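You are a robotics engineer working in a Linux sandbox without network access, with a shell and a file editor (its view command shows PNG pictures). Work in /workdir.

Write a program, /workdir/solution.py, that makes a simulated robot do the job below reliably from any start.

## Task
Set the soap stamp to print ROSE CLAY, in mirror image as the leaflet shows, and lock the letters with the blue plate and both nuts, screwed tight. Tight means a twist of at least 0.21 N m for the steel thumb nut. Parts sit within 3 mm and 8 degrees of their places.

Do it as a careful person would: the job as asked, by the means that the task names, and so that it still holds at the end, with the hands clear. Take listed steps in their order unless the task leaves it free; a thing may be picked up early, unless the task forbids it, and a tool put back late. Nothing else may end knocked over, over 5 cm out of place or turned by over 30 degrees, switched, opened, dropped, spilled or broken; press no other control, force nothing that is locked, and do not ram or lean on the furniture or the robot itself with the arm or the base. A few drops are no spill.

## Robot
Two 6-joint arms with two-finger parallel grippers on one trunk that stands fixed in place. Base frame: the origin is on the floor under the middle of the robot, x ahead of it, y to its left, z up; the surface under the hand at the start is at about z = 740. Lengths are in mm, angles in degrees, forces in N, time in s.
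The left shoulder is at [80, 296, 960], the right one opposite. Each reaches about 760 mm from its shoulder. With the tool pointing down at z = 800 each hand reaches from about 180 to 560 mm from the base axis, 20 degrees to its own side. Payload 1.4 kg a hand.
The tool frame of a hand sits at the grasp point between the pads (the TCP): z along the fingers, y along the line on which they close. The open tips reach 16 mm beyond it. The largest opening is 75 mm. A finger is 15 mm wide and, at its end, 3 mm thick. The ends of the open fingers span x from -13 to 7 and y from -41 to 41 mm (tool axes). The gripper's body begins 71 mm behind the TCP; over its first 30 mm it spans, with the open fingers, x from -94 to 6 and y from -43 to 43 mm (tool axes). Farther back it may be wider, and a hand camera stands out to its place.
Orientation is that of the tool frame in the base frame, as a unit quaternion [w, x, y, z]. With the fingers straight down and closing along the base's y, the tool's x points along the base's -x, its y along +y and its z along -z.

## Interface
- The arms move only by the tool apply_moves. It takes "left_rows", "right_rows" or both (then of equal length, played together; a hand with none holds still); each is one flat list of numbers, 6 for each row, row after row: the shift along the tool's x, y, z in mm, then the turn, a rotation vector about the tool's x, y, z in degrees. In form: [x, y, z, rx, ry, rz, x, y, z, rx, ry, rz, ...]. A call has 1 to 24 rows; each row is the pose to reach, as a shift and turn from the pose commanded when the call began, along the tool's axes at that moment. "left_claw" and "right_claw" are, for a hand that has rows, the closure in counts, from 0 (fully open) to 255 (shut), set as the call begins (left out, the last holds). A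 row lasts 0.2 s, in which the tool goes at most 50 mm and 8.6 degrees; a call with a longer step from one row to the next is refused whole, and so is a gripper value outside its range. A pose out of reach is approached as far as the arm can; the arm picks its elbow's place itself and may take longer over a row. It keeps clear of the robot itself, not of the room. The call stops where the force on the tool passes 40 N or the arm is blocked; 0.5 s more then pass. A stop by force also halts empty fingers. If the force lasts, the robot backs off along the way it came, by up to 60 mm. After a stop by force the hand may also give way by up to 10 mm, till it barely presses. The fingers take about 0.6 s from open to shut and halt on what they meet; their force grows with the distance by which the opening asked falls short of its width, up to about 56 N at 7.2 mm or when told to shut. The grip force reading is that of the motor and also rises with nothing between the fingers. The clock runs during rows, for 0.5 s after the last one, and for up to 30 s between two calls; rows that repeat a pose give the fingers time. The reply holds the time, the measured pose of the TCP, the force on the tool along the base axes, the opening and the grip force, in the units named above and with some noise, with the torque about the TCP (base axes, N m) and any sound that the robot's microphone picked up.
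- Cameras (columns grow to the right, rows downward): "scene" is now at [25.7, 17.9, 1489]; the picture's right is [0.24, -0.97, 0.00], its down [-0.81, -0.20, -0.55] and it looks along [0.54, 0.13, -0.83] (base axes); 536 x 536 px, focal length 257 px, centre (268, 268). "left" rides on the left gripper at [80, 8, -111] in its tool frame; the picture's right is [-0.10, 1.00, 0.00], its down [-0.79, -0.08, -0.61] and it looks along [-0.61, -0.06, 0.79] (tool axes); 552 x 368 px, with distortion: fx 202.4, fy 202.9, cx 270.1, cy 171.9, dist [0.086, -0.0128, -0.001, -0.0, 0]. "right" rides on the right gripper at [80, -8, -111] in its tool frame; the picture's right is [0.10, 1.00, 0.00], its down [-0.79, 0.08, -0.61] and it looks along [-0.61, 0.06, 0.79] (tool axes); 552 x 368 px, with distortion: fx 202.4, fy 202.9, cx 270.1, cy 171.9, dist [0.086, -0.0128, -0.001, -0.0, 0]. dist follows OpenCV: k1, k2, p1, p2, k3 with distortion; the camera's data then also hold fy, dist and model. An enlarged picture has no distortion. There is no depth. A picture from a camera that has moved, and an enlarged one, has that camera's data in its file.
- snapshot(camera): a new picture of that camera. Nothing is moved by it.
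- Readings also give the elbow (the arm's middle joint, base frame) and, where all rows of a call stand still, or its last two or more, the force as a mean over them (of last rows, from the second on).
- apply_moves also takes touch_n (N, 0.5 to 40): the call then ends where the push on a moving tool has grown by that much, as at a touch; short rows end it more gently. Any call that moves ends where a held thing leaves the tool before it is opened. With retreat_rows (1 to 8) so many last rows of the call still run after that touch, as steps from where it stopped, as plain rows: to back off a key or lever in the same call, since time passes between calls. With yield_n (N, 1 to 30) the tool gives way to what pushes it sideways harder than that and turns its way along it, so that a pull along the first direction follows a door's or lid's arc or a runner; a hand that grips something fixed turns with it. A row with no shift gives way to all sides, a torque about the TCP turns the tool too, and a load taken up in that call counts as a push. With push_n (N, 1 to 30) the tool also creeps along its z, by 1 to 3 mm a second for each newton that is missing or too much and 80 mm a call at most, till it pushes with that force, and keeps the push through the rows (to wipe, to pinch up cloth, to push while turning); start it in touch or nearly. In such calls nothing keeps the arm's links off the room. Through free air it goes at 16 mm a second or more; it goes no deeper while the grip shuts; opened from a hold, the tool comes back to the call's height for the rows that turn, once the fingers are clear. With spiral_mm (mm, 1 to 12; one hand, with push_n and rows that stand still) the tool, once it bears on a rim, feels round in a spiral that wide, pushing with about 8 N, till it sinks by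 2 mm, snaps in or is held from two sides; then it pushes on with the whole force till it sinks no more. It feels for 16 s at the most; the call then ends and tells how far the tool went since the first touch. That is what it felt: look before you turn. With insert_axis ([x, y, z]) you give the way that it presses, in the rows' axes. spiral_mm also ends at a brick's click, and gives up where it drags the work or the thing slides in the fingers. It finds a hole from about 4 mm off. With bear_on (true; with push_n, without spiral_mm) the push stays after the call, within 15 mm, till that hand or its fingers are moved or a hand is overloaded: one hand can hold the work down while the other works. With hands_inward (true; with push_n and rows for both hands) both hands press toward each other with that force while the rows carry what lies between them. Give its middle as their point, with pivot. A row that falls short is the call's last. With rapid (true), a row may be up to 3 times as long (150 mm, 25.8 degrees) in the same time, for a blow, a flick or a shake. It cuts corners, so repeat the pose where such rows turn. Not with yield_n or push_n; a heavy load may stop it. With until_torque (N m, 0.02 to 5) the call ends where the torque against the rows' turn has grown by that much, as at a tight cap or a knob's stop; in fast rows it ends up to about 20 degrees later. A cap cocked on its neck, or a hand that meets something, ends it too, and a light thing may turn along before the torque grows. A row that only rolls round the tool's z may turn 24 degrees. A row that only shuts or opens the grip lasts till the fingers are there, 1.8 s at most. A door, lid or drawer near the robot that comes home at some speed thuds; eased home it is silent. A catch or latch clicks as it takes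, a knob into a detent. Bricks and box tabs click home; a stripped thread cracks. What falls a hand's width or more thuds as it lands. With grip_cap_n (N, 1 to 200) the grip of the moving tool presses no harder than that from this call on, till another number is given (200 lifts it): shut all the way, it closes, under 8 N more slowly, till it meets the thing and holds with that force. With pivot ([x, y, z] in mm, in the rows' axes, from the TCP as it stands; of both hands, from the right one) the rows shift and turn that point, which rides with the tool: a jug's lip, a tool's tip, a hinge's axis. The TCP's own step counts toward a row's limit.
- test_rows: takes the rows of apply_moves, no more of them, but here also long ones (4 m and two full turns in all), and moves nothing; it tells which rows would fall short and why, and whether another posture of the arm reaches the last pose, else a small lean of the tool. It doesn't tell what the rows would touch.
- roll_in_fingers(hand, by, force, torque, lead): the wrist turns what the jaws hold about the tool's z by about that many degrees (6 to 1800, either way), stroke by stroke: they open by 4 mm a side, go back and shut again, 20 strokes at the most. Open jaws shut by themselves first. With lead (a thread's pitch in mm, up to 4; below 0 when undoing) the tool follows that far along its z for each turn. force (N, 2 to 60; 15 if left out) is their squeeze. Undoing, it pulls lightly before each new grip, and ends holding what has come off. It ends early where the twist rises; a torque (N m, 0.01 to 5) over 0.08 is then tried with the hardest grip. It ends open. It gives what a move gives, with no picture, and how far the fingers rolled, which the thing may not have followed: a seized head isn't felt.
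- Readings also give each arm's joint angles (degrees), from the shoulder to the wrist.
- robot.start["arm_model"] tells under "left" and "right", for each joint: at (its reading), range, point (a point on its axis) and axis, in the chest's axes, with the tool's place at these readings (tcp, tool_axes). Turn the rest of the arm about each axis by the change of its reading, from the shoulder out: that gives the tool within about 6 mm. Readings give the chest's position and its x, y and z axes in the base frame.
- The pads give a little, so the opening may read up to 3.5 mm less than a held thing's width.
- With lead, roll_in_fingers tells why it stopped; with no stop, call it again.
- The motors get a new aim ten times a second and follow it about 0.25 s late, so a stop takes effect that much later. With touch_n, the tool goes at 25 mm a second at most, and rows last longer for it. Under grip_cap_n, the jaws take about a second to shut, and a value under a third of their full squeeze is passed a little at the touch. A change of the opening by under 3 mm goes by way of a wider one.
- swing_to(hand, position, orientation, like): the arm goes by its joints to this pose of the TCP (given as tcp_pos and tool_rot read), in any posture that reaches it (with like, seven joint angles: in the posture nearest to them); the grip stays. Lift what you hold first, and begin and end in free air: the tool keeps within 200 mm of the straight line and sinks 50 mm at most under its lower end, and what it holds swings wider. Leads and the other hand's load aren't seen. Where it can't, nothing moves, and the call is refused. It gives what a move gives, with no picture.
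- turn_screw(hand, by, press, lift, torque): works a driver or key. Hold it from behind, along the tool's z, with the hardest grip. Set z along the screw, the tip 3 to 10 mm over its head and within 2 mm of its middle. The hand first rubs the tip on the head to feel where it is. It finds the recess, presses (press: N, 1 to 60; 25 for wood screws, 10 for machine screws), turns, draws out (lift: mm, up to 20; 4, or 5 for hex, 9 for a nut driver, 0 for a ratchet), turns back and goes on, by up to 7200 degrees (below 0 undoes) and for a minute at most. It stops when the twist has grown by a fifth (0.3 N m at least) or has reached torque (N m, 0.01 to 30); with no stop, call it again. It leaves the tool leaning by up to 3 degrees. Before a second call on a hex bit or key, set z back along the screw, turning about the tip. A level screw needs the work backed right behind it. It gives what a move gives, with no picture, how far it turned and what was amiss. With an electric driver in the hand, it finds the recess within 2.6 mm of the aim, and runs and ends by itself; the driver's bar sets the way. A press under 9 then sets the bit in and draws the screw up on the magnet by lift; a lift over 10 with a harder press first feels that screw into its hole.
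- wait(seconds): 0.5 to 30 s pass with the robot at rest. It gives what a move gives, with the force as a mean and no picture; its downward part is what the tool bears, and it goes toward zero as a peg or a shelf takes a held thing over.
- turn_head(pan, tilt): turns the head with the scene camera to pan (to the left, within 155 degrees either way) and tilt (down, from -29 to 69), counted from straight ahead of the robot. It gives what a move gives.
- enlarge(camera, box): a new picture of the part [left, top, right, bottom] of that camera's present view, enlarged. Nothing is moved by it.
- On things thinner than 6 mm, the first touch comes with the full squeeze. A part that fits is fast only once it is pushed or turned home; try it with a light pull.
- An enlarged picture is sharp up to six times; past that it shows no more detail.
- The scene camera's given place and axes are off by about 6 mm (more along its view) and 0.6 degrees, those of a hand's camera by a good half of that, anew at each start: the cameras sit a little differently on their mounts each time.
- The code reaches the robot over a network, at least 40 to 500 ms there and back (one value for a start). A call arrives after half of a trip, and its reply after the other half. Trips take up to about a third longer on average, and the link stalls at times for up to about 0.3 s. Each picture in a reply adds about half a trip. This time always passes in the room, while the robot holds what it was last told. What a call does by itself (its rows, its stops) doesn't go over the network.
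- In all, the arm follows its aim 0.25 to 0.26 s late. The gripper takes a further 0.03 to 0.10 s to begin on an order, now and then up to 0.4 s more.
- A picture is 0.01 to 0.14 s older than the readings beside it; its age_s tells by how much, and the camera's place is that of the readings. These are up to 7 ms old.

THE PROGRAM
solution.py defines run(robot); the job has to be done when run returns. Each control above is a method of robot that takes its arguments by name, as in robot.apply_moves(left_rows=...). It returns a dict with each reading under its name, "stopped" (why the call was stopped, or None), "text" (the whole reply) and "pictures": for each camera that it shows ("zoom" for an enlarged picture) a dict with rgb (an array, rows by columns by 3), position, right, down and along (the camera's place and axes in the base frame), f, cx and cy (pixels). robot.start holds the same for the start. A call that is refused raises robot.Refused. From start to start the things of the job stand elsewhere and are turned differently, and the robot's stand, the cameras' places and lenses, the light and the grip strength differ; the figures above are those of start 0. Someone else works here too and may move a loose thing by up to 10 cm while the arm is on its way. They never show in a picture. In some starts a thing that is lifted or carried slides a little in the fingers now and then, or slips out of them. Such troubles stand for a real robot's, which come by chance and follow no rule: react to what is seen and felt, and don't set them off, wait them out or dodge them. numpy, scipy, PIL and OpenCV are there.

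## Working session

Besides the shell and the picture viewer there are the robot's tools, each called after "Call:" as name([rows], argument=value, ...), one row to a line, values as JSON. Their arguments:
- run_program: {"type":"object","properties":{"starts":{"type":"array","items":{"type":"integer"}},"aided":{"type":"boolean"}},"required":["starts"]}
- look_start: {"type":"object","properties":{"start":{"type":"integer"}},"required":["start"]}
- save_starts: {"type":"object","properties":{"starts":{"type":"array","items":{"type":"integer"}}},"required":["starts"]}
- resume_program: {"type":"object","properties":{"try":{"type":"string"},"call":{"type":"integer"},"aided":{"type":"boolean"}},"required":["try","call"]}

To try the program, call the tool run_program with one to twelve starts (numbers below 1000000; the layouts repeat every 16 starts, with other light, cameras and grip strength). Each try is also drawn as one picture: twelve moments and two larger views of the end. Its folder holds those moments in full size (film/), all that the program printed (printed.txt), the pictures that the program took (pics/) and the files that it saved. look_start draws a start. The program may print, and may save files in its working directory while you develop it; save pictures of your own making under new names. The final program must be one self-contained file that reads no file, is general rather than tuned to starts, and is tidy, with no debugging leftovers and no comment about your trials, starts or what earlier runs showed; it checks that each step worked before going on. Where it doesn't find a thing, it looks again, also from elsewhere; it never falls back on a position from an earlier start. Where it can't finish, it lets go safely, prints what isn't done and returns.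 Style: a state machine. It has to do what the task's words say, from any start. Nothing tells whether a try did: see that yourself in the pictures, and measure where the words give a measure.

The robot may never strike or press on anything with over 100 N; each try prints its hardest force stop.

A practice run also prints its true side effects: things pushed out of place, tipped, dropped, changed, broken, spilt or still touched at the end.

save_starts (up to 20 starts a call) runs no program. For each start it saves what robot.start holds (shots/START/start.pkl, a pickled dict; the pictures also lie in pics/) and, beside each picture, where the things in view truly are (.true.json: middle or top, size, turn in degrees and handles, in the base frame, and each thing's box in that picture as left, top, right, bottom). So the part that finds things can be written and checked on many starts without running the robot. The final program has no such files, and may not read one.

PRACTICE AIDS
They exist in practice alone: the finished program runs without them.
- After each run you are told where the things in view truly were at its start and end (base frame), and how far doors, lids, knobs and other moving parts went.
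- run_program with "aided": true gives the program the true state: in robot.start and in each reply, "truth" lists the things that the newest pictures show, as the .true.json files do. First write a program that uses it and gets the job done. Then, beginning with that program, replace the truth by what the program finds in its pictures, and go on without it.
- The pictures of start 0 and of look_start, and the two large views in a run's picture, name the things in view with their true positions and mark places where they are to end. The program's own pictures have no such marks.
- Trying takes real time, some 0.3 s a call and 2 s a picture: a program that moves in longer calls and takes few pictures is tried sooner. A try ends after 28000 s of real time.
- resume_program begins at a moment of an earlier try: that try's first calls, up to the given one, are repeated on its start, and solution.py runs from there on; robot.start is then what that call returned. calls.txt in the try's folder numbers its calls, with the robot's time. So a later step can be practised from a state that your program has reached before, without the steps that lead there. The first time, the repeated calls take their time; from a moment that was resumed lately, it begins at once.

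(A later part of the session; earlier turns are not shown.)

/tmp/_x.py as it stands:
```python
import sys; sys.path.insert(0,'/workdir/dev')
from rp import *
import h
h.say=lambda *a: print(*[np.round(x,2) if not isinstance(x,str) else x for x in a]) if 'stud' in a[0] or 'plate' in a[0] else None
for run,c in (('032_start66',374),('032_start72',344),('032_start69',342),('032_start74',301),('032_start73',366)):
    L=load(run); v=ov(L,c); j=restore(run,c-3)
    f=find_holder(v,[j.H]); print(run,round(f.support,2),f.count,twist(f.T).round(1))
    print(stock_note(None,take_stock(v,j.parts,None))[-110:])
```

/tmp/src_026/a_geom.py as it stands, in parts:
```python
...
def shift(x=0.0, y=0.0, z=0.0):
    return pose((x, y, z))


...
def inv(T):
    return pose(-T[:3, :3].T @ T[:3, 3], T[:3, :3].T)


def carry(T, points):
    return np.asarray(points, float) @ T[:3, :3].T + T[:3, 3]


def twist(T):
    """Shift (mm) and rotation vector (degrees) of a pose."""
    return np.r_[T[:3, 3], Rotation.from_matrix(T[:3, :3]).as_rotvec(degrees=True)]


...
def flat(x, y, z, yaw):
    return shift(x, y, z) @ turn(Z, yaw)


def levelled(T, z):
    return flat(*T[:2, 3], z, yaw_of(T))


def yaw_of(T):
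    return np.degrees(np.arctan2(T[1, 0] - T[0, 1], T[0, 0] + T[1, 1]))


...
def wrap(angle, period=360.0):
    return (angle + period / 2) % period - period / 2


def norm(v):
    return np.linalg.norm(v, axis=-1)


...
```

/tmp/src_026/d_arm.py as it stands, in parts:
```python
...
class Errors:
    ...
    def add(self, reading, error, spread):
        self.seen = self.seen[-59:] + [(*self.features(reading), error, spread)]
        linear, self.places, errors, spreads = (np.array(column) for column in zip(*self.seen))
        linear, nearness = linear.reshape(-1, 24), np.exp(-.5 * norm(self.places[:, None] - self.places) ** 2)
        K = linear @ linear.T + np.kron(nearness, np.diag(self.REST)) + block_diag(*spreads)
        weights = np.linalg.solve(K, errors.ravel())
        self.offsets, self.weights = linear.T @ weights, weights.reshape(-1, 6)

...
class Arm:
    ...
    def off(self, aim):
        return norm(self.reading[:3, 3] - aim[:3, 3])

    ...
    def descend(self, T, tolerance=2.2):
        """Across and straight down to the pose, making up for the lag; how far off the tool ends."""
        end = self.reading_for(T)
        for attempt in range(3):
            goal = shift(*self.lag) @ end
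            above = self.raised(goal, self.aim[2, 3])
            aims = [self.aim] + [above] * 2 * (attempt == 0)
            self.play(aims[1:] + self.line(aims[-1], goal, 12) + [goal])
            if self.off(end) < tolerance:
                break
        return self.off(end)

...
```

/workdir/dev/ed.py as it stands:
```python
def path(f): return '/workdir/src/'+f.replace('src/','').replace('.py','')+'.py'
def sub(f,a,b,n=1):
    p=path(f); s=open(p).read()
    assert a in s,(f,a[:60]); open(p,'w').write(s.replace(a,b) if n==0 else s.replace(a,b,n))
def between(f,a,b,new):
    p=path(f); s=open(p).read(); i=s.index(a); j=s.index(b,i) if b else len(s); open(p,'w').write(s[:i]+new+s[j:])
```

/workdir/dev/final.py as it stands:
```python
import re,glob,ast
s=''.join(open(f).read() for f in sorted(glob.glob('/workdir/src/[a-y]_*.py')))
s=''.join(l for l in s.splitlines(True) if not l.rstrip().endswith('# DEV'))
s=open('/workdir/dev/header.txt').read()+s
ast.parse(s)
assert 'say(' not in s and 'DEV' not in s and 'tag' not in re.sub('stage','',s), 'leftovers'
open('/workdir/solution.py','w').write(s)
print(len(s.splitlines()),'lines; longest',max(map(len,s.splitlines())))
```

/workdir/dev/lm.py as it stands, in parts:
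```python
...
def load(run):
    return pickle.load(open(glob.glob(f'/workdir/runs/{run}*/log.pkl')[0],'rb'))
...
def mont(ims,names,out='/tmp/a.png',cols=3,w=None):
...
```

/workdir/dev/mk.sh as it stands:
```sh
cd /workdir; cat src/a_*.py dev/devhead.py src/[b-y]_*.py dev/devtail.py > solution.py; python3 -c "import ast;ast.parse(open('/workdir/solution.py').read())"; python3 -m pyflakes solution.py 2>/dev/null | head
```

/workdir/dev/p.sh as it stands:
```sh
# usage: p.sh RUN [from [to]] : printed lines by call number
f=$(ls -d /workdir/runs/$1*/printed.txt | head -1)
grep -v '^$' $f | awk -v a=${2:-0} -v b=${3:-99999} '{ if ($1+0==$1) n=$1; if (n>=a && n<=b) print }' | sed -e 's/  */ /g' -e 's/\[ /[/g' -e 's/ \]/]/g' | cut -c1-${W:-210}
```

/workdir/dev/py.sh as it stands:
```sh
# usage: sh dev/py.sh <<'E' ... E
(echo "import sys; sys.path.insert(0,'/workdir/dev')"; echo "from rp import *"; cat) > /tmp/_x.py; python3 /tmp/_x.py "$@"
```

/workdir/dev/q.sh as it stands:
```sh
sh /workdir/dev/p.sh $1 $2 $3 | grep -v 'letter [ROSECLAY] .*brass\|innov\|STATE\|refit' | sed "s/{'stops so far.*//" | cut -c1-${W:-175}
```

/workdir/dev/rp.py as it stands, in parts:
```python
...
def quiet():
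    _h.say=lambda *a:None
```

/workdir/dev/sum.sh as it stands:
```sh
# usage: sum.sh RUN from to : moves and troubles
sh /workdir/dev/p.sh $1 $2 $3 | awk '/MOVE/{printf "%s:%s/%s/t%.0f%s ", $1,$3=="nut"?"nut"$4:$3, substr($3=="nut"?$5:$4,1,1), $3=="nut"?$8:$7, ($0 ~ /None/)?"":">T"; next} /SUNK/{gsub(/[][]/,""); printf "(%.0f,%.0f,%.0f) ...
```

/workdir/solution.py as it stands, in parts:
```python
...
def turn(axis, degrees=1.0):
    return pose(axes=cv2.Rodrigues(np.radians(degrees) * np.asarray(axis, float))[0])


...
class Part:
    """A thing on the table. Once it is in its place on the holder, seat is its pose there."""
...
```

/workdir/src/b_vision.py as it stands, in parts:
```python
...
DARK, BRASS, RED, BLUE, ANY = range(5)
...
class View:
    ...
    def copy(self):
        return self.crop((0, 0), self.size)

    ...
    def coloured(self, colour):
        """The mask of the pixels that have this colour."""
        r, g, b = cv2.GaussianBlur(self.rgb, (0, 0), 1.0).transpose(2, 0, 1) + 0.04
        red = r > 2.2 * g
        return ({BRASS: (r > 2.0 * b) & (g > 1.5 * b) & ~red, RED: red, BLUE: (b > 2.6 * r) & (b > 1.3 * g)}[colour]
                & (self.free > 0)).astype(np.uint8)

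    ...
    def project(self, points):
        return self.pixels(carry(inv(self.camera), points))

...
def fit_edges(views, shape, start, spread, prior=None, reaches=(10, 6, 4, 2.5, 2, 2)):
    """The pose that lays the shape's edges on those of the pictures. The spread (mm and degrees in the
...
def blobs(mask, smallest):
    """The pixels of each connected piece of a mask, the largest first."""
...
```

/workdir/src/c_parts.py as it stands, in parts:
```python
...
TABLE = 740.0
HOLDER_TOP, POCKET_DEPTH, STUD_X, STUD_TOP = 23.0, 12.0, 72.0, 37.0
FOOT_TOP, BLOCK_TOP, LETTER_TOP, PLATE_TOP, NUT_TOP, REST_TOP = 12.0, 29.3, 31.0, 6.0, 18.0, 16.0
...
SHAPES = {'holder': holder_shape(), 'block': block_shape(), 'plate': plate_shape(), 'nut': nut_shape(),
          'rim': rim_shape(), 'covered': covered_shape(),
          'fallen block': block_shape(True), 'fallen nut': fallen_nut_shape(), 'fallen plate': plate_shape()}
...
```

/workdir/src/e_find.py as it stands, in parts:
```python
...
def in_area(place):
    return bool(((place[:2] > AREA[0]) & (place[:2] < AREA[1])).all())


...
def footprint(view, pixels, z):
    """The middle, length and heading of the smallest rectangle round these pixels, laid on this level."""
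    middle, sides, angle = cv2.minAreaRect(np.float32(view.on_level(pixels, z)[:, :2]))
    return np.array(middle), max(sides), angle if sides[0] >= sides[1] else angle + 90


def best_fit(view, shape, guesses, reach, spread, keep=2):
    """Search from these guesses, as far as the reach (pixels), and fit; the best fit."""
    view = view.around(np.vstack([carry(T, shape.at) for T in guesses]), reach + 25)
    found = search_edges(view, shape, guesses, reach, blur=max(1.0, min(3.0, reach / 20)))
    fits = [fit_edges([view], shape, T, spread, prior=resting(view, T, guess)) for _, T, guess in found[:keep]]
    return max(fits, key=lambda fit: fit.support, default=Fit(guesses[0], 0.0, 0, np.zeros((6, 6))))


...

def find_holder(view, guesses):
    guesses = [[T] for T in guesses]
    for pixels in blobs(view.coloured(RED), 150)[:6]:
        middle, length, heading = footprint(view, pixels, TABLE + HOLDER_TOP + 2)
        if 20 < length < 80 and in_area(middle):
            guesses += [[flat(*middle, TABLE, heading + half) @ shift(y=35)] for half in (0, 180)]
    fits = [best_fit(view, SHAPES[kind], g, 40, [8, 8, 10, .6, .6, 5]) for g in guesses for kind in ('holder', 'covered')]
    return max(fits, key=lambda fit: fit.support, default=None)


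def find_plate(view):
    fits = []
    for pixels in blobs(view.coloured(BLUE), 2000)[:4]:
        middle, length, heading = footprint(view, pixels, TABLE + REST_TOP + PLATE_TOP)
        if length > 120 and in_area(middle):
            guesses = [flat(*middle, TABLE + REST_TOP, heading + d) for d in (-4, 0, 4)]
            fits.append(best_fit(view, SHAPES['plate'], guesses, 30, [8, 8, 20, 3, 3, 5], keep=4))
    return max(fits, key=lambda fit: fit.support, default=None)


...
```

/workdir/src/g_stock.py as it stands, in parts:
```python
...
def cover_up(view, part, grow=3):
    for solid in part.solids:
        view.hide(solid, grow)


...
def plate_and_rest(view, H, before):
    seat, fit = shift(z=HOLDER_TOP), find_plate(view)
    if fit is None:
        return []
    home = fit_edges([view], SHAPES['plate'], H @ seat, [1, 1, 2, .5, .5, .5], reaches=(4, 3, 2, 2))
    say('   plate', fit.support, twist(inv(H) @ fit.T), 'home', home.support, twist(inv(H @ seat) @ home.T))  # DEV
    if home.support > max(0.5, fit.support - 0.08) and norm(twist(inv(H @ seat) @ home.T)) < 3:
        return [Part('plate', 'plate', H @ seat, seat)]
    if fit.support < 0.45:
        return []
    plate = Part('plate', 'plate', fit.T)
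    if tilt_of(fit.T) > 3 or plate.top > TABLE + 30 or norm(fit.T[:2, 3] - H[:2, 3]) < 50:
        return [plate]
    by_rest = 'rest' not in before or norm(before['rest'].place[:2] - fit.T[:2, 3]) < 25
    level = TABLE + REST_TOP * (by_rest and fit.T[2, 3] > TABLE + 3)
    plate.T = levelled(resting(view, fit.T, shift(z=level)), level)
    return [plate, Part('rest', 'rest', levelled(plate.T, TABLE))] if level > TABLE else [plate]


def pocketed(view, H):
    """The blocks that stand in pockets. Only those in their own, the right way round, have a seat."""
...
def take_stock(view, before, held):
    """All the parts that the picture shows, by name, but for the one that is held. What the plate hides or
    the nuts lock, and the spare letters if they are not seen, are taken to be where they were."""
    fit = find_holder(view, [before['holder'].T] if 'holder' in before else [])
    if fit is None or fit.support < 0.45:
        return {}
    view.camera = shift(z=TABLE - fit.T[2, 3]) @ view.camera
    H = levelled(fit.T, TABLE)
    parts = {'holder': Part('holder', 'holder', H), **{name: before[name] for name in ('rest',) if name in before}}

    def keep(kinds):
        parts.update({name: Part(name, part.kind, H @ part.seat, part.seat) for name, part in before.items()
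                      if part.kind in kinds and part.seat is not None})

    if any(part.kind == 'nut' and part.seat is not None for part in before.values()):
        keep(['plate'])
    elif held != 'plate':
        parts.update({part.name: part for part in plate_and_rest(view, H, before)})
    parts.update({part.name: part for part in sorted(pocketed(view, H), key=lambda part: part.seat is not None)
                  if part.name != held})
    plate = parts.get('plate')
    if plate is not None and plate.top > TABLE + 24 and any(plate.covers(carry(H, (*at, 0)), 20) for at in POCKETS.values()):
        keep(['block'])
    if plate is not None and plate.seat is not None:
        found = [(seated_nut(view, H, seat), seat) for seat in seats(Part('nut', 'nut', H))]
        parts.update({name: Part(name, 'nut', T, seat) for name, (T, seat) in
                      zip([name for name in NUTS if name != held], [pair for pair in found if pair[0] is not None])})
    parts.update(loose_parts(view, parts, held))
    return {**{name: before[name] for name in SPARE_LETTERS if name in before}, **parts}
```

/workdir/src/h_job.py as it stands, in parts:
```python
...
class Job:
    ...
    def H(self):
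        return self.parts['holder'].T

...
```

```bash
cd /workdir && python3 - <<'E'
import sys; sys.path.insert(0,'dev')
from ed import *
sub('src/d_arm.py','''        for attempt in range(3):
            goal''','''        for attempt in range(5):
            goal''')
sub('src/d_arm.py',"if self.off(end) < tolerance:","if self.off(end) < tolerance + 1.5 * max(0, attempt - 1):")
E
sh dev/mk.sh; ls runs | grep "^031\|^026" | tr '\n' ' '; sh dev/py.sh <<'E'
for d in sorted(glob.glob('/workdir/runs/031_*')+glob.glob('/workdir/runs/026_*')):
    run=d.split('/')[-1]
    try: L=load(run)
    except Exception as e: print(run,'no log'); continue
    last=None;out=[]
    for i,(c,k,r) in enumerate(L):
        if c!='turn_head': continue
        r=L[i+1][2]
        ts=[(t['name'][:8],[int(x) for x in t['centre']],int(t['tilt'])) for t in r.get('truth',[]) if ('nut' in t['name'] or 'keeper' in t['name']) and t['tilt']>8]
        if ts and str(ts)!=last: out.append((i+1,ts))
        last=str(ts)
    print(run,out[:5])
E
```

```text
026_start33 026_start37 026_start39 026_start40 026_start45 026_start46 031_start45 031_start47 031_start48 031_start49 031_start50 031_start51 031_start52 031_start58 026_start33 []
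026_start37 []
026_start39 [(337, [('keeper p', [433, -76, 758], 10)])]
026_start40 []
026_start45 []
026_start46 []
031_start45 [(396, [('keeper p', [388, 55, 753], 20)])]
031_start47 [(330, [('keeper p', [552, -55, 752], 17)]), (412, [('steel th', [389, 129, 786], 48)]), (469, [('steel th', [389, 129, 786], 46)])]
031_start48 [(502, [('steel th', [892, 984, 15], 90)])]
031_start49 []
031_start50 []
031_start51 [(299, [('keeper p', [461, -10, 758], 10)]), (338, [('steel th', [473, 287, 785], 137)]), (416, [('steel th', [590, 363, 755], 90)])]
031_start52 [(48, [('steel th', [415, 58, 749], 180)]), (120, [('steel th', [276, 257, 749], 180)]), (502, [('steel th', [276, 257, 749], 180), ('steel th', [677, -70, 755], 90)]), (537, [('steel th', [276, 257, 749], 180), ('steel th', [300, 2, 749], 180)]), (564, [('steel th', [310, 268, 749], 180), ('steel th', [300, 2, 749], 180)])]
031_start58 []
```

Call:
resume_program(try="031_start52", call=501, aided=true)

```text
start 52: the program ran to its end; ended at 1452 s after 255 calls; force stops 0; side effects: none; picture: runs/034_start52/film.png
truly, at the start (base frame, mm): stamp holder middle [609.0, 48.0, 759.0], turned 173.0 degrees; letter r block middle [348.0, 292.0, 755.0], turned 11.0 degrees; letter o block middle [386.0, 223.0, 755.0], turned 2.0 degrees; letter s block middle [608.0, 126.0, 755.0], turned -8.0 degrees; letter e block middle [522.0, 457.0, 755.0], turned -36.0 degrees; letter c block middle [518.0, 376.0, 755.0], turned -13.0 degrees; letter l block middle [548.0, 147.0, 755.0], turned -33.0 degrees; letter a block middle [480.0, 109.0, 755.0], turned -168.0 degrees; letter y block middle [588.0, -72.0, 755.0], turned -170.0 degrees; keeper plate middle [488.0, -161.0, 759.0],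 turned -119.0 degrees; steel thumb nut middle [468.0, 17.0, 749.0], turned -13.0 degrees; steel thumb nut middle [444.0, 167.0, 749.0], turned 138.0 degrees; letter k block middle [468.0, 345.0, 755.0], turned -90.0 degrees; plate rest middle [488.0, -161.0, 748.0], turned -119.0 degrees; letter t block middle [598.0, 345.0, 755.0], turned -90.0 degrees
truly, at the end (base frame, mm): stamp holder middle [422.0, 87.0, 759.0], turned 170.0 degrees; letter r block middle [391.0, 75.0, 766.0], turned 170.0 degrees; letter o block middle [409.0, 72.0, 766.0], turned -10.0 degrees; letter s block middle [428.0, 69.0, 766.0], turned 170.0 degrees; letter e block middle [447.0, 65.0, 766.0], turned 170.0 degrees; letter c block middle [397.0, 109.0, 766.0], turned 170.0 degrees; letter l block middle [415.0, 106.0, 766.0], turned 170.0 degrees; letter a block middle [434.0, 102.0, 766.0], turned 169.0 degrees; letter y block middle [453.0, 99.0, 766.0], turned 170.0 degrees; keeper plate middle [423.0, 87.0, 766.0], turned 170.0 degrees; steel thumb nut middle [351.0, 100.0, 778.0], turned -40.0 degrees; steel thumb nut middle [493.0, 74.0, 778.0], turned 128.0 degrees; letter k block middle [468.0, 345.0, 755.0], turned -90.0 degrees; letter t block middle [598.0, 345.0, 755.0], turned -90.0 degrees; plate rest middle [489.0, -161.0, 748.0], turned -119.0 degrees
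```

```bash
cd /workdir; sh dev/sum.sh 034_start52 | cut -c1-2000
```

```text
2:Sv 20:nut1/r/t134>T 38:Sv 49:nut1/l/t165>T 57:nut1/l/t165>T 60:nut1/l/t163>T 63:nut1/l/t165>T 75:Sv 86:nut1/l/t88>T [!! pick: the jaws have missed nut 1] 91:Sv 102:nut1/l/t88>T 114:Sv 125:nut1/l/t10 (3,2,5) 142:TIGHTEN 173:nut2/r/t88>T 186:Sv 197:nut2/l/t10 (2,3,5) 213:TIGHTEN 243:TIGHTEN 
```

```bash
cd /workdir; ls -t runs | head -3; grep -c "" solution.py; grep -n "arange(4.5, 40\|def covered_shape\|def fallen_fit\|range(5):" src/*.py; W=170 sh dev/q.sh 034_start52 49 92 | grep -v "^[0-9]* stray" | head -60
```

```text
034_start52
033_start66
032_start66
2196
src/c_parts.py:84:def covered_shape():
src/d_arm.py:265:        for attempt in range(5):
src/e_find.py:114:def fallen_fit(view, kind, place, posture):
src/h_job.py:501:        for aim in [arm.reading_for(about(axis, turn(Z, -angle)) @ arm.tool) for angle in np.arange(4.5, 40, 2.5)]:
49 plate 0.63 [-6.62 -2.67 12.84 0. 0.41 0.03] home 0.59 [-0.35 -0.69 0.01 0.1 -0.05 -0.05]
49 stud 72.0 0.29 0.81 [-0.28 0.04 1.84]
49 stud -72.0 0.36 0.44 [0. -0.17 0.47]
49 SURVEY K(484,349,740,-89) T(615,348,740,-88) holder(436,91,740,169) plate*(436,91,763,169) R*(405,79,751,169) O*(424,76,751,169) S*(443,72,751,169) E*(461,69,751,169) 
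49 MOVE nut 1 left 2.33 tilt 164.85 [305.79 230.04 754.1 -46.72 80.93 46.72]
50 972.6s l n14 {} [394. 112. 866.] err [-3.1 -0.6 1.] [-0.1 -0.2 0.] F [-1.4 0.6 1.5] op 74.9 
51 sight holder 45 0.81 310 [10.06 15.5 1.39 1.11 1.21 -1.32]
53 sight holder 45 0.83 308 [11.06 14.96 2.4 0.93 1.14 -1.35]
54 978.9s l n11 {'left_claw': 85} [293.1 256.4 808.6] err [0.5 -2.7 1.6] [-0.2 -0.3 0.1] F [0.7 -0.4 1.] op 49.9 
55 sight nut 1 15 0.9 73 [-8.11 1.55 4.83 0.58 -0.98 0.]
57 sight nut 1 15 0.89 73 [-8.13 1.5 4.85 0.52 -1.09 -0.]
57 MOVE nut 1 left 2.34 tilt 164.7 [326.56 230.04 754.1 -46.72 80.93 46.72]
58 986.2s l n14 {'left_claw': 85} [256. 254.7 850.] err [-0.3 0.6 0.1] [0.3 0.2 -0.3] F [0.9 -0.3 -0.3] op 49.9 
59 989.6s l n13 {'left_claw': 85} [280.6 261.8 801.9] err [-1.7 -1.1 -0.7] [0.2 -0.1 -0.2] F [-0. 0.2 1.2] op 49.9 
60 sight nut 1 15 0.78 74 [0.54 -5.57 -4.05 -3.67 0.65 -119.96]
60 MOVE nut 1 left 2.34 tilt 163.48 [326.56 230.04 754.1 -46.72 80.93 46.72]
61 994.9s l n14 {'left_claw': 85} [250.6 260.6 849.2] err [-0.9 0.9 -1.] [-0.4 0.1 0.2] F [-3. 0.1 0.3] op 49.9 
62 998.4s l n13 {'left_claw': 85} [285.2 263. 809.6] err [-0.1 -0.1 2.9] [-0.3 0. 0.3] F [0.2 0.4 0.8] op 49.9 
63 sight nut 1 15 0.81 73 [-4.8 -3.97 4.62 1.84 1.36 -0.]
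63 MOVE nut 1 left 2.34 tilt 164.85 [326.56 230.04 754.1 -46.72 80.93 46.72]
64 1001.9s l n8 {'left_claw': 85} [285.1 258.7 803.7] err [1.1 1.7 1.6] [-0.1 0.1 0.1] F [0.5 0. 1.4] op 49.9 
65 sight nut 1 15 0.84 76 [0.11 0.48 0.11 0.28 0.3 -0.]
66 1005.0s l n8 {} [284.4 255.8 754.1] err [1.2 0.4 1.8] [-0.2 -0.4 -0.] F [0.1 0.3 0.6] op 49.9 
67 1006.7s l n4 {} [285.3 255.6 753.] err [2.1 0.1 9.7] [-0.1 -0.2 -0.] F [0.5 -0.1 8.6] op 49.9 
68 1009.5s l n9 {'grip_cap_n': 200, 'left_claw': 255} [281.6 253.3 849.1] err [-1.9 -2. -2.3] [-0.3 0.5 -0.1] F [-3. 2.9 -1.3] op 28.1 
69 1014.8s l n22 {} [330.2 231. 804.3] err [1.9 -2.1 -1.1] [-0.5 0.5 0.1] F [1. -0.2 -0.1] op 28.1 
70 held nut 1 0.79 67 [0.07 -0.29 -0.06 -0.18 -0.52 -0.] open 28.1
71 1017.7s l n7 {} [325.6 234. 769.1] err [-0.5 -1.4 0.7] [-0.5 0.2 0.] F [-0.1 0.4 -0.1] op 28.1 
72 1019.4s l n4 {} [325.5 233.6 762.5] err [-0.6 -1.7 3.1] [-0.3 0.2 -0.] F [-1.6 0.8 3.4] op 28.1 
73 1021.0s l n4 {} [328.4 236.1 761.9] err [2.3 0.8 11.4] [1.6 -0.6 -0.8] F [-2.5 -0.8 9.1] op 28.1 
73 TOUCH [0.64 1.18 4.27 0.35 -1.68 0.83]
74 1022.3s l n2 {} [328. 236.2 762.8] err [-0.4 0.1 0.9] [0.2 0.1 -0.2] F [-0.1 -0.8 0.] op 28.1 
75 1025.0s l n8 {'left_claw': 85} [328.6 235.3 794.6] err [0.1 -0.7 -0.9] [0.2 0.2 -0.2] F [0. 0.6 -0.1] op 50.2 
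76 1029.1s l n16 {'left_claw': 0} [248.6 478.6 959.5] err [-1.4 -1.4 -0.5] [-0.2 0.2 0.] F [2.1 1.5 -1.2] op 74.9 
86 plate 0.63 [-6.62 -2.67 12.85 0.02 0.41 0.03] home 0.57 [-0.26 -0.69 0.1 0.09 -0.01 -0.04]
86 stud 72.0 0.27 0.81 [-0.13 -0.42 2.42]
86 stud -72.0 0.32 0.44 [0.28 -0.01 1.07]
86 SURVEY K(484,349,740,-89) T(615,348,740,-87) holder(436,91,740,169) plate*(436,91,763,169) R*(405,79,751,169) O*(424,76,751,169) S*(443,72,751,169) E*(461,69,751,169) 
86 MOVE nut 1 left 0.79 tilt 88.34 [373.85 218. 740. 0. 0. -60.]
87 1043.0s l n12 {'left_claw': 85} [346.5 229.1 806.5] err [-0.4 -0.9 0.5] [-0.1 0. -0.] F [-0.1 0.4 0.6] op 49.9 
88 sight nut 1 15 0.62 79 [-1.02 6.22 -2.9 1.22 0.72 0.]
89 1046.4s l n7 {} [341.3 231.2 767.3] err [0.6 -0.2 1.5] [0.1 -0.1 0.1] F [-3.3 -0.5 0.9] op 49.9 
90 1049.2s l n9 {'grip_cap_n': 200, 'left_claw': 255} [338.1 230.7 848.8] err [-2.8 -0.7 -0.9] [0.2 0.2 -0.1] F [0.4 0.4 -0.9] op 0.0 
pick: the jaws have missed nut 1
91 1051.5s l n6 {'left_claw': 221} [338.4 230.9 849.9] err [-2.5 -0.5 0.2] [0.2 0.2 -0.1] F [-1.2 0.4 -0.6] op 10.1 
92 1054.5s l n11 {'left_claw': 0} [247.9 479.2 958.2] err [-2.1 -0.7 -1.8] [-0. 0.3 -0.1] F [-1. 0. 2.] op 74.9 
```

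```bash
cd /workdir && cat > /tmp/t.py <<'E'
quiet()
for d in sorted(glob.glob('/workdir/runs/03[124]_*')+glob.glob('/workdir/runs/026_*')+glob.glob('/workdir/runs/023_*')):
    run=d.split('/')[-1]
    try: L=load(run)
    except Exception as e: continue
    seen=set()
    for i,(c,k,r) in enumerate(L):
        if c!='turn_head' or i+10>len(L): continue
        tr=L[i+1][2].get('truth',[]); p=[t for t in tr if 'keeper' in t['name']]; hh=[t for t in tr if 'holder' in t['name']]
        if not p or not hh or p[0]['centre'][2]<762: continue
        key=(round(p[0]['centre'][2]),round(p[0]['tilt']))
        if key in seen: continue
        seen.add(key)
        v=ov(L,i+1); f=find_holder(v,[]); v.camera=shift(z=TABLE-f.T[2,3])@v.camera; H=levelled(f.T,TABLE); seat=shift(z=HOLDER_TOP)
        fit=find_plate(v); bare=v.copy()
        for part in pocketed(v,H): cover_up(bare,part,1)
        hs=[fit_edges([w],SHAPES['plate'],H@seat,[1,1,2,.5,.5,.5],reaches=(4,3,2,2)) for w in (v,bare)]
        o=fit and fit_edges([bare],SHAPES['plate'],fit.T,[1,1,2,.5,.5,.5],reaches=(2,2))
        print(run,i+1,key,'fit',fit and (round(fit.support,2),round(o.support,2)),fit and twist(inv(H@seat)@fit.T)[:5].round(0),'home',[round(x.support,2) for x in hs],twist(inv(H@seat)@hs[1].T).round(1))
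E
timeout 550 sh dev/py.sh < /tmp/t.py
```

```text
023_start17 337 (766, 0) fit (np.float64(0.58), np.float64(0.71)) [ -5.  -5. -11.   1.   2.] home [np.float64(0.5), np.float64(0.47)] [-1.  -0.4  0.3 -0.  -0.4  0.1]
023_start18 415 (766, 0) fit (np.float64(0.72), np.float64(0.78)) [-0.  0. -2. -1.  0.] home [np.float64(0.72), np.float64(0.78)] [-0.3 -0.2 -1.  -0.2 -0.1  0.1]
023_start19 216 (766, 0) fit (np.float64(0.83), np.float64(0.89)) [-0.  0. -1. -1. -0.] home [np.float64(0.83), np.float64(0.88)] [-0.3 -0.1  0.  -0.2  0.3 -0.1]
023_start20 236 (766, 0) fit (np.float64(0.71), np.float64(0.9)) [-1.  0. -2.  1. -0.] home [np.float64(0.7), np.float64(0.91)] [-0.6  0.  -0.4 -0.  -0.  -0.1]
023_start23 317 (766, 0) fit (np.float64(0.65), np.float64(0.72)) [ 0. -3. -5.  5. -1.] home [np.float64(0.65), np.float64(0.6)] [-0.5 -0.5 -0.1 -0.   0.1 -0. ]
023_start24 351 (766, 0) fit (np.float64(0.69), np.float64(0.66)) [ 0. -0.  1.  1.  0.] home [np.float64(0.66), np.float64(0.58)] [ 0.1 -0.1  0.6  0.1  0.1  0.1]
023_start25 306 (766, 0) fit (np.float64(0.7), np.float64(0.82)) [ 3.  2. -6. -1. -2.] home [np.float64(0.66), np.float64(0.82)] [ 0.7 -0.2 -1.1 -0.1  0.3  0. ]
023_start27 240 (766, 0) fit (np.float64(0.74), np.float64(0.89)) [ 1. -0. -1.  0.  1.] home [np.float64(0.78), np.float64(0.88)] [ 0.8 -0.4 -0.5 -0.   0.7  0.1]
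023_start31 354 (766, 0) fit (np.float64(0.65), np.float64(0.59)) [-1. -1.  1. -3. -2.] home [np.float64(0.76), np.float64(0.68)] [-0.5 -0.2 -0.8  0.   0.   0.1]
026_start39 375 (766, 0) fit (np.float64(0.63), np.float64(0.86)) [ 1. -4. -5.  4. -1.] home [np.float64(0.66), np.float64(0.69)] [-0.1 -0.9 -0.7 -0.1  0.4  0.1]
031_start47 412 (766, 0) fit (np.float64(0.71), np.float64(0.88)) [-5. -2. -7.  1.  0.] home [np.float64(0.68), np.float64(0.81)] [-0.7 -0.4 -0.5  0.1 -0.3  0.1]
031_start48 502 (766, 0) fit (np.float64(0.82), np.float64(0.82)) [-200. -344.   -4.    1.   -0.] home [np.float64(0.52), np.float64(0.52)] [ 0.   0.   0.  -0.  -0.1  0.1]
031_start49 580 (766, 0) fit (np.float64(0.66), np.float64(0.88)) [ -5.  -5. -10.   1.   2.] home [np.float64(0.58), np.float64(0.65)] [-0.8 -0.4  0.3  0.  -0.2  0.2]
031_start50 430 (766, 0) fit (np.float64(0.77), np.float64(0.91)) [ 0.  1. -3. -1. -0.] home [np.float64(0.77), np.float64(0.91)] [ 0.1  0.2 -1.2 -0.2  0.1 -0. ]
031_start51 338 (766, 0) fit (np.float64(0.74), np.float64(0.79)) [-1. -1.  1. -0.  0.] home [np.float64(0.74), np.float64(0.78)] [-0.5 -0.7  0.1 -0.   0.1  0.1]
031_start52 502 (766, 0) fit (np.float64(0.63), np.float64(0.88)) [ -7.  -3. -10.  -0.   0.] home [np.float64(0.58), np.float64(0.81)] [-0.3 -0.2 -0.1  0.1  0.   0.1]
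032_start66 365 (766, 0) fit (np.float64(0.76), np.float64(0.85)) [ 0.  1. -3. -1.  1.] home [np.float64(0.76), np.float64(0.86)] [ 0.   0.3 -1.1 -0.4  0.   0. ]
032_start69 333 (766, 0) fit (np.float64(0.77), np.float64(0.88)) [ 2. -0. -2.  3.  1.] home [np.float64(0.8), np.float64(0.85)] [ 0.3 -0.2 -0.8 -0.1  0.3 -0. ]
032_start72 335 (766, 0) fit (np.float64(0.75), np.float64(0.79)) [-1.  1.  2.  1.  0.] home [np.float64(0.74), np.float64(0.78)] [-0.6  0.1  0.8  0.3 -0.   0.1]
032_start73 357 (766, 0) fit (np.float64(0.67), np.float64(0.82)) [ 4.  2. -7.  0. -1.] home [np.float64(0.68), np.float64(0.79)] [ 0.3 -0.  -1.  -0.3  0.2 -0.1]
032_start74 292 (766, 0) fit (np.float64(0.76), np.float64(0.76)) [-4. -5. -8. -1.  1.] home [np.float64(0.7), np.float64(0.62)] [-0.3 -0.6  0.5  0.3 -0.1  0. ]
034_start52 11 (766, 0) fit (np.float64(0.64), np.float64(0.89)) [ -7.  -3. -10.  -0.   0.] home [np.float64(0.58), np.float64(0.8)] [-0.3 -0.2 -0.1  0.1  0.1  0.1]
```

```bash
cd /workdir && sh dev/py.sh <<'E'
quiet()
L=load('031_start48'); v=ov(L,502); f=find_holder(v,[]); print(f.support,f.count,twist(f.T))
print([ (t['name'],t['centre']) for t in L[502][2]['truth'] if 'holder' in t['name']])
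im=(v.rgb*140).clip(0,255).astype(np.uint8).copy()
for p in v.project(carry(f.T,SHAPES['covered'].at)): cv2.circle(im,tuple(p.round().astype(int)),1,(0,255,0),-1)
mont([im],[1],cols=1,w=1300)
E
```

```text
0.7114675245661702 90 [794.03  48.31 742.47   0.08  -0.12 -88.75]
[('stamp holder', [442.0, 244.0, 759.0])]
```

View /tmp/a.png

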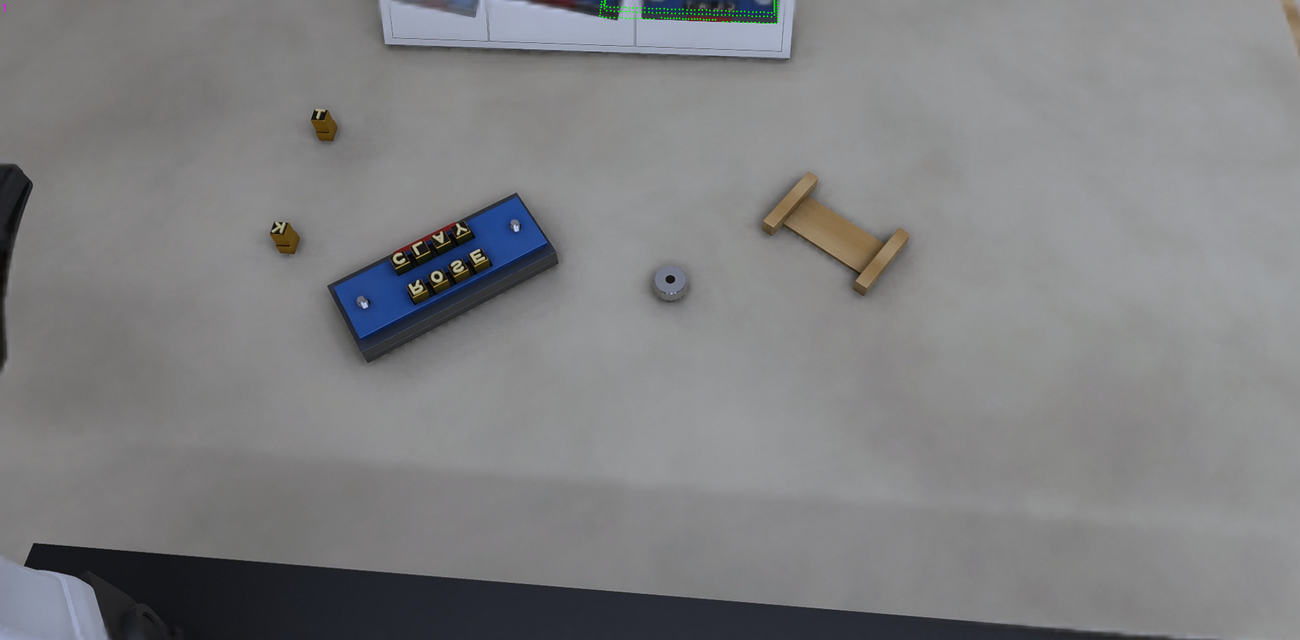

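```bash
cd /workdir && python3 - <<'E'
import sys; sys.path.insert(0,'dev')
from ed import *
between('src/e_find.py','def find_holder(','def find_plate','''def find_holder(view, guesses):
    """The holder, looked for at these poses, by its red strip, and under the plate."""
    guesses = list(guesses)
    for colour, z, aside, shortest, longest in ((RED, 2, 35, 20, 80), (BLUE, PLATE_TOP, 0, 150, 200)):
        for pixels in blobs(view.coloured(colour), 150)[:6]:
            middle, length, heading = footprint(view, pixels, TABLE + HOLDER_TOP + z)
            if shortest < length < longest and in_area(middle):
                guesses += [flat(*middle, TABLE, heading + half) @ shift(y=aside) for half in (0, 180)]
    fits = [best_fit(view, SHAPES[kind], [T], 40, [8, 8, 10, .6, .6, 5]) for T in guesses for kind in ('holder', 'covered')]
    return max((fit for fit in fits if in_area(fit.T[:3, 3] + 50 * X)), key=lambda fit: fit.support, default=None)


''')
sub('src/g_stock.py','''    if home.support > max(0.5, fit.support - 0.08) and norm(twist(inv(H @ seat) @ home.T)) < 3:
''','''    off = twist(inv(H @ seat) @ fit.T)
    likely = norm(off[:2]) < 12 and (off[2] < 2 or ('plate' in before and before['plate'].seat is not None))
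    if home.support > (0.4 if likely else max(0.5, fit.support - 0.08)) and norm(twist(inv(H @ seat) @ home.T)) < 3:
''')
E
sh dev/mk.sh; cat > /tmp/t.py <<'E'
quiet()
import time
for run,c in [('031_start48',502),('023_start17',337),('031_start52',502),('031_start51',299),('031_start47',330)]+[(f'032_start{n}',11) for n in range(64,76)]+[('032_start64',240),('032_start65',160),('032_start68',305),('032_start72',225),('032_start75',205)]:
    L=load(run); v=ov(L,c); t0=time.time()
    fs=[]; ob=_b=best_fit
    import h
    def bf(*a,**k):
        f=ob(*a,**k); fs.append((round(f.support,2),a[1] is SHAPES['covered'],f.T[:2,3].round())); return f
    h.best_fit=bf; f=find_holder(v,[]); h.best_fit=ob
    i=max(i for i in range(c) if L[i][0]=='turn_head'); hh=[t for t in L[i+1][2]['truth'] if 'holder' in t['name']][0]
    others=[x for x in fs if norm(x[2]-f.T[:2,3])>30]
    print(run,c,round(f.support,2),(f.T[:2,3]-hh['centre'][:2]).round(),round(wrap(yaw_of(f.T)-hh['yaw'])),'rival',max(others,key=lambda x:x[0],default=None),round(time.time()-t0,1), 'plate', [p.seat is not None for p in plate_and_rest((setattr(v,'camera',shift(z=TABLE-f.T[2,3])@v.camera),v)[1],levelled(f.T,TABLE),{})][:1])
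E
timeout 550 sh dev/py.sh < /tmp/t.py
```

```text
031_start48 502 0.91 [ 4. -2.] 0 rival (np.float64(0.71), True, array([794.,  48.])) 0.3 plate [True]
023_start17 337 0.72 [ 2. -5.] 0 rival (np.float64(0.59), True, array([806., 149.])) 0.6 plate [True]
031_start52 502 0.87 [14.  4.] -1 rival (np.float64(0.13), False, array([444., 157.])) 0.3 plate [True]
031_start51 299 0.79 [11.  8.] 0 rival (np.float64(0.52), True, array([470.,  -3.])) 0.3 plate [False]
031_start47 330 0.76 [-1. -2.] -1 rival (np.float64(0.73), True, array([798.,  36.])) 0.5 plate [False]
032_start64 11 0.98 [-1. -6.] -1 rival (np.float64(0.69), True, array([794.,  44.])) 0.5 plate [False]
032_start65 11 0.98 [ 3. -3.] 0 rival (np.float64(0.59), True, array([786., -12.])) 0.6 plate [False]
032_start66 11 0.99 [ 2. -2.] 0 rival (np.float64(0.77), True, array([798.,  72.])) 0.6 plate [False]
032_start67 11 0.98 [2. 5.] 0 rival (np.float64(0.53), True, array([462., -66.])) 0.4 plate [False]
032_start68 11 0.99 [ 2. 15.] 0 rival (np.float64(0.55), True, array([ 490., -145.])) 0.3 plate [False]
032_start69 11 0.98 [-8. -1.] 0 rival (np.float64(0.77), True, array([801., 149.])) 0.6 plate [False]
032_start70 11 0.98 [ 4. -3.] -1 rival (np.float64(0.62), True, array([563., -55.])) 0.6 plate [False]
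032_start71 11 0.99 [-5.  1.] 0 rival (np.float64(0.62), True, array([801., 102.])) 0.6 plate [False]
032_start72 11 0.99 [0. 1.] 0 rival (np.float64(0.56), True, array([ 583., -199.])) 0.5 plate [False]
032_start73 11 0.98 [-7. -2.] 0 rival (np.float64(0.67), True, array([810., 101.])) 0.6 plate [False]
032_start74 11 0.98 [-1.  2.] 1 rival (np.float64(0.53), True, array([786., -47.])) 0.5 plate [False]
032_start75 11 0.97 [6. 8.] 0 rival (np.float64(0.59), True, array([ 609., -208.])) 0.3 plate [False]
032_start64 240 0.56 [  56. -368.] 104 rival (np.float64(0.7), True, array([794.,  44.])) 0.3 plate [True]
032_start65 160 0.83 [ 2. -3.] 0 rival (np.float64(0.56), True, array([788., -12.])) 0.5 plate [False]
032_start68 305 0.82 [ 2. 16.] 0 rival (np.float64(0.55), True, array([ 490., -145.])) 0.4 plate [False]
032_start72 225 0.77 [-0.  1.] 0 rival (np.float64(0.55), True, array([ 583., -199.])) 0.5 plate [False]
032_start75 205 0.82 [8. 8.] 0 rival (np.float64(0.59), True, array([ 609., -208.])) 0.4 plate [False]
```

```bash
cd /workdir && cat > /tmp/t.py <<'E'
for d in sorted(glob.glob('/workdir/runs/032_*')+glob.glob('/workdir/runs/023_*')+glob.glob('/workdir/runs/02[0-2]_*')+glob.glob('/workdir/runs/01[5-9]_*')):
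    run=d.split('/')[-1]
    try: L=load(run)
    except Exception as e: continue
    last={}; near={}; out=[]
    for i,(c,k,r) in enumerate(L):
        tc=[np.array(r[h+'_tcp_pos']) for h in ('left','right') if h+'_tcp_pos' in r]
        for n,p in last.items():
            for t in tc: near[n]=min(near[n],norm(t-p)-(70 if 'holder' in n or 'keeper' in n else 0))
        for t in r.get('truth',[]):
            n=t['name']
            if 'nut' in n: continue
            p=np.array(t['centre'])
            if n in last and norm(p-last[n])>12 and near[n]>32: out.append((i+1,n[:9],int(norm(p-last[n])),int(near[n])))
            last[n]=p; near[n]=min([norm(t-p)-(70 if 'holder' in n or 'keeper' in n else 0) for t in tc]+[999])
    print(run[:3]+run[9:],out[:4] or '',end='; ')
E
timeout 550 sh dev/py.sh < /tmp/t.py
```

```text
0157 ; 0167 ; 01710 ; 0177 [(71, 'letter r ', 325, 314)]; 01810 [(82, 'letter r ', 342, 339), (115, 'letter r ', 343, 340), (148, 'letter r ', 338, 336), (181, 'letter r ', 343, 340)]; 0187 [(58, 'letter r ', 321, 308), (91, 'letter r ', 323, 310), (124, 'letter r ', 324, 311), (157, 'letter r ', 324, 311)]; 0197 ; 02010 [(76, 'letter s ', 41, 36), (77, 'letter s ', 308, 37), (89, 'letter s ', 62, 37), (90, 'letter s ', 140, 38)]; 0207 [(74, 'letter s ', 486, 479), (92, 'letter s ', 485, 479), (110, 'letter s ', 487, 480), (112, 'letter s ', 46, 32)]; 0220 [(83, 'letter o ', 46, 33)]; 02210 [(73, 'letter o ', 166, 53), (77, 'letter o ', 65, 56), (103, 'letter s ', 49, 38), (104, 'letter s ', 306, 40)]; 02214 [(204, 'keeper pl', 580, 484)]; 0225 ; 02317 ; 02318 ; 02319 [(138, 'letter c ', 131, 34)]; 02320 ; 02322 [(91, 'letter o ', 29, 115)]; 02323 ; 02324 [(222, 'keeper pl', 29, 999)]; 02325 ; 02327 ; 02328 [(86, 'letter o ', 59, 34), (87, 'letter o ',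 308, 35), (106, 'letter o ', 31, 34), (107, 'letter o ', 44, 34)]; 02329 [(30, 'letter r ', 21, 33), (32, 'letter r ', 16, 37), (34, 'letter r ', 39, 32), (55, 'letter o ', 16, 58)]; 02331 ; 03264 ; 03265 ; 03266 ; 03267 ; 03268 [(137, 'letter s ', 35, 99)]; 03269 [(171, 'letter y ', 47, 117)]; 03270 [(167, 'letter l ', 35, 91)]; 03271 ; 03272 [(240, 'keeper pl', 16, 999)]; 03273 ; 03274 [(67, 'letter o ', 159, 58), (71, 'letter o ', 58, 44), (85, 'letter s ', 51, 41), (86, 'letter s ', 299, 42)]; 03275 ; 
```

```bash
cd /workdir && python3 - <<'E'
import sys; sys.path.insert(0,'dev')
from ed import *
between('src/e_find.py','def find_holder(','def find_plate','''def find_holder(view, last):
    """The holder, looked for by its red strip and where it was last, and failing that farther round there."""
    def fits(guesses, reach):
        found = [best_fit(view, SHAPES[kind], guesses, reach, [8, 8, 10, .6, .6, 5]) for kind in ('holder', 'covered')]
        return [fit for fit in found if in_area(fit.T[:3, 3] + 50 * X)]

    found = [] if last is None else fits([last.T], 40)
    for pixels in blobs(view.coloured(RED), 150)[:6]:
        middle, length, heading = footprint(view, pixels, TABLE + HOLDER_TOP + 2)
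        if 20 < length < 80 and in_area(middle):
            found += [fit for half in (0, 180) for fit in fits([flat(*middle, TABLE, heading + half) @ shift(y=35)], 40)]
    if last is not None and all(fit.support < 0.6 for fit in found):
        found += [fit for fit in fits([last.T @ turn(Z, a) for a in range(-40, 41, 4)], 200) if fit.support > 0.65]
    return max(found, key=lambda fit: fit.support, default=None)


''')
sub('src/g_stock.py',"find_holder(view, [before['holder'].T] if 'holder' in before else [])","find_holder(view, before.get('holder'))")
E
sh dev/mk.sh; cat > /tmp/t.py <<'E'
quiet()
import time
for run,c in [('031_start48',502),('032_start64',240)]:
    L=load(run); v=ov(L,c)
    i=max(i for i in range(c) if L[i][0]=='turn_head'); hh=[t for t in L[i+1][2]['truth'] if 'holder' in t['name']][0]
    for d in ((0,0,0),(60,-60,0),(-70,30,17)):
        t0=time.time(); f=find_holder(v,Part('holder','holder',flat(hh['centre'][0]+d[0],hh['centre'][1]+d[1],740,hh['yaw']+d[2])))
        print(run,d,f and (round(f.support,2),(f.T[:2,3]-hh['centre'][:2]).round(),round(wrap(yaw_of(f.T)-hh['yaw']))),round(time.time()-t0,1))
E
timeout 550 sh dev/py.sh < /tmp/t.py; python3 dev/final.py; python3 -m pyflakes solution.py
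```

```text
031_start48 (0, 0, 0) (np.float64(0.91), array([ 4., -2.]), 0) 0.2
031_start48 (60, -60, 0) (np.float64(0.91), array([ 4., -2.]), 0) 4.6
031_start48 (-70, 30, 17) (np.float64(0.91), array([ 4., -2.]), 0) 4.6
032_start64 (0, 0, 0) (np.float64(0.68), array([ 0., -5.]), -1) 0.2
032_start64 (60, -60, 0) (np.float64(0.67), array([ 0., -5.]), -1) 4.5
032_start64 (-70, 30, 17) (np.float64(0.68), array([ 0., -5.]), -1) 4.3
2134 lines; longest 133
python3.13: No module named pyflakes
```

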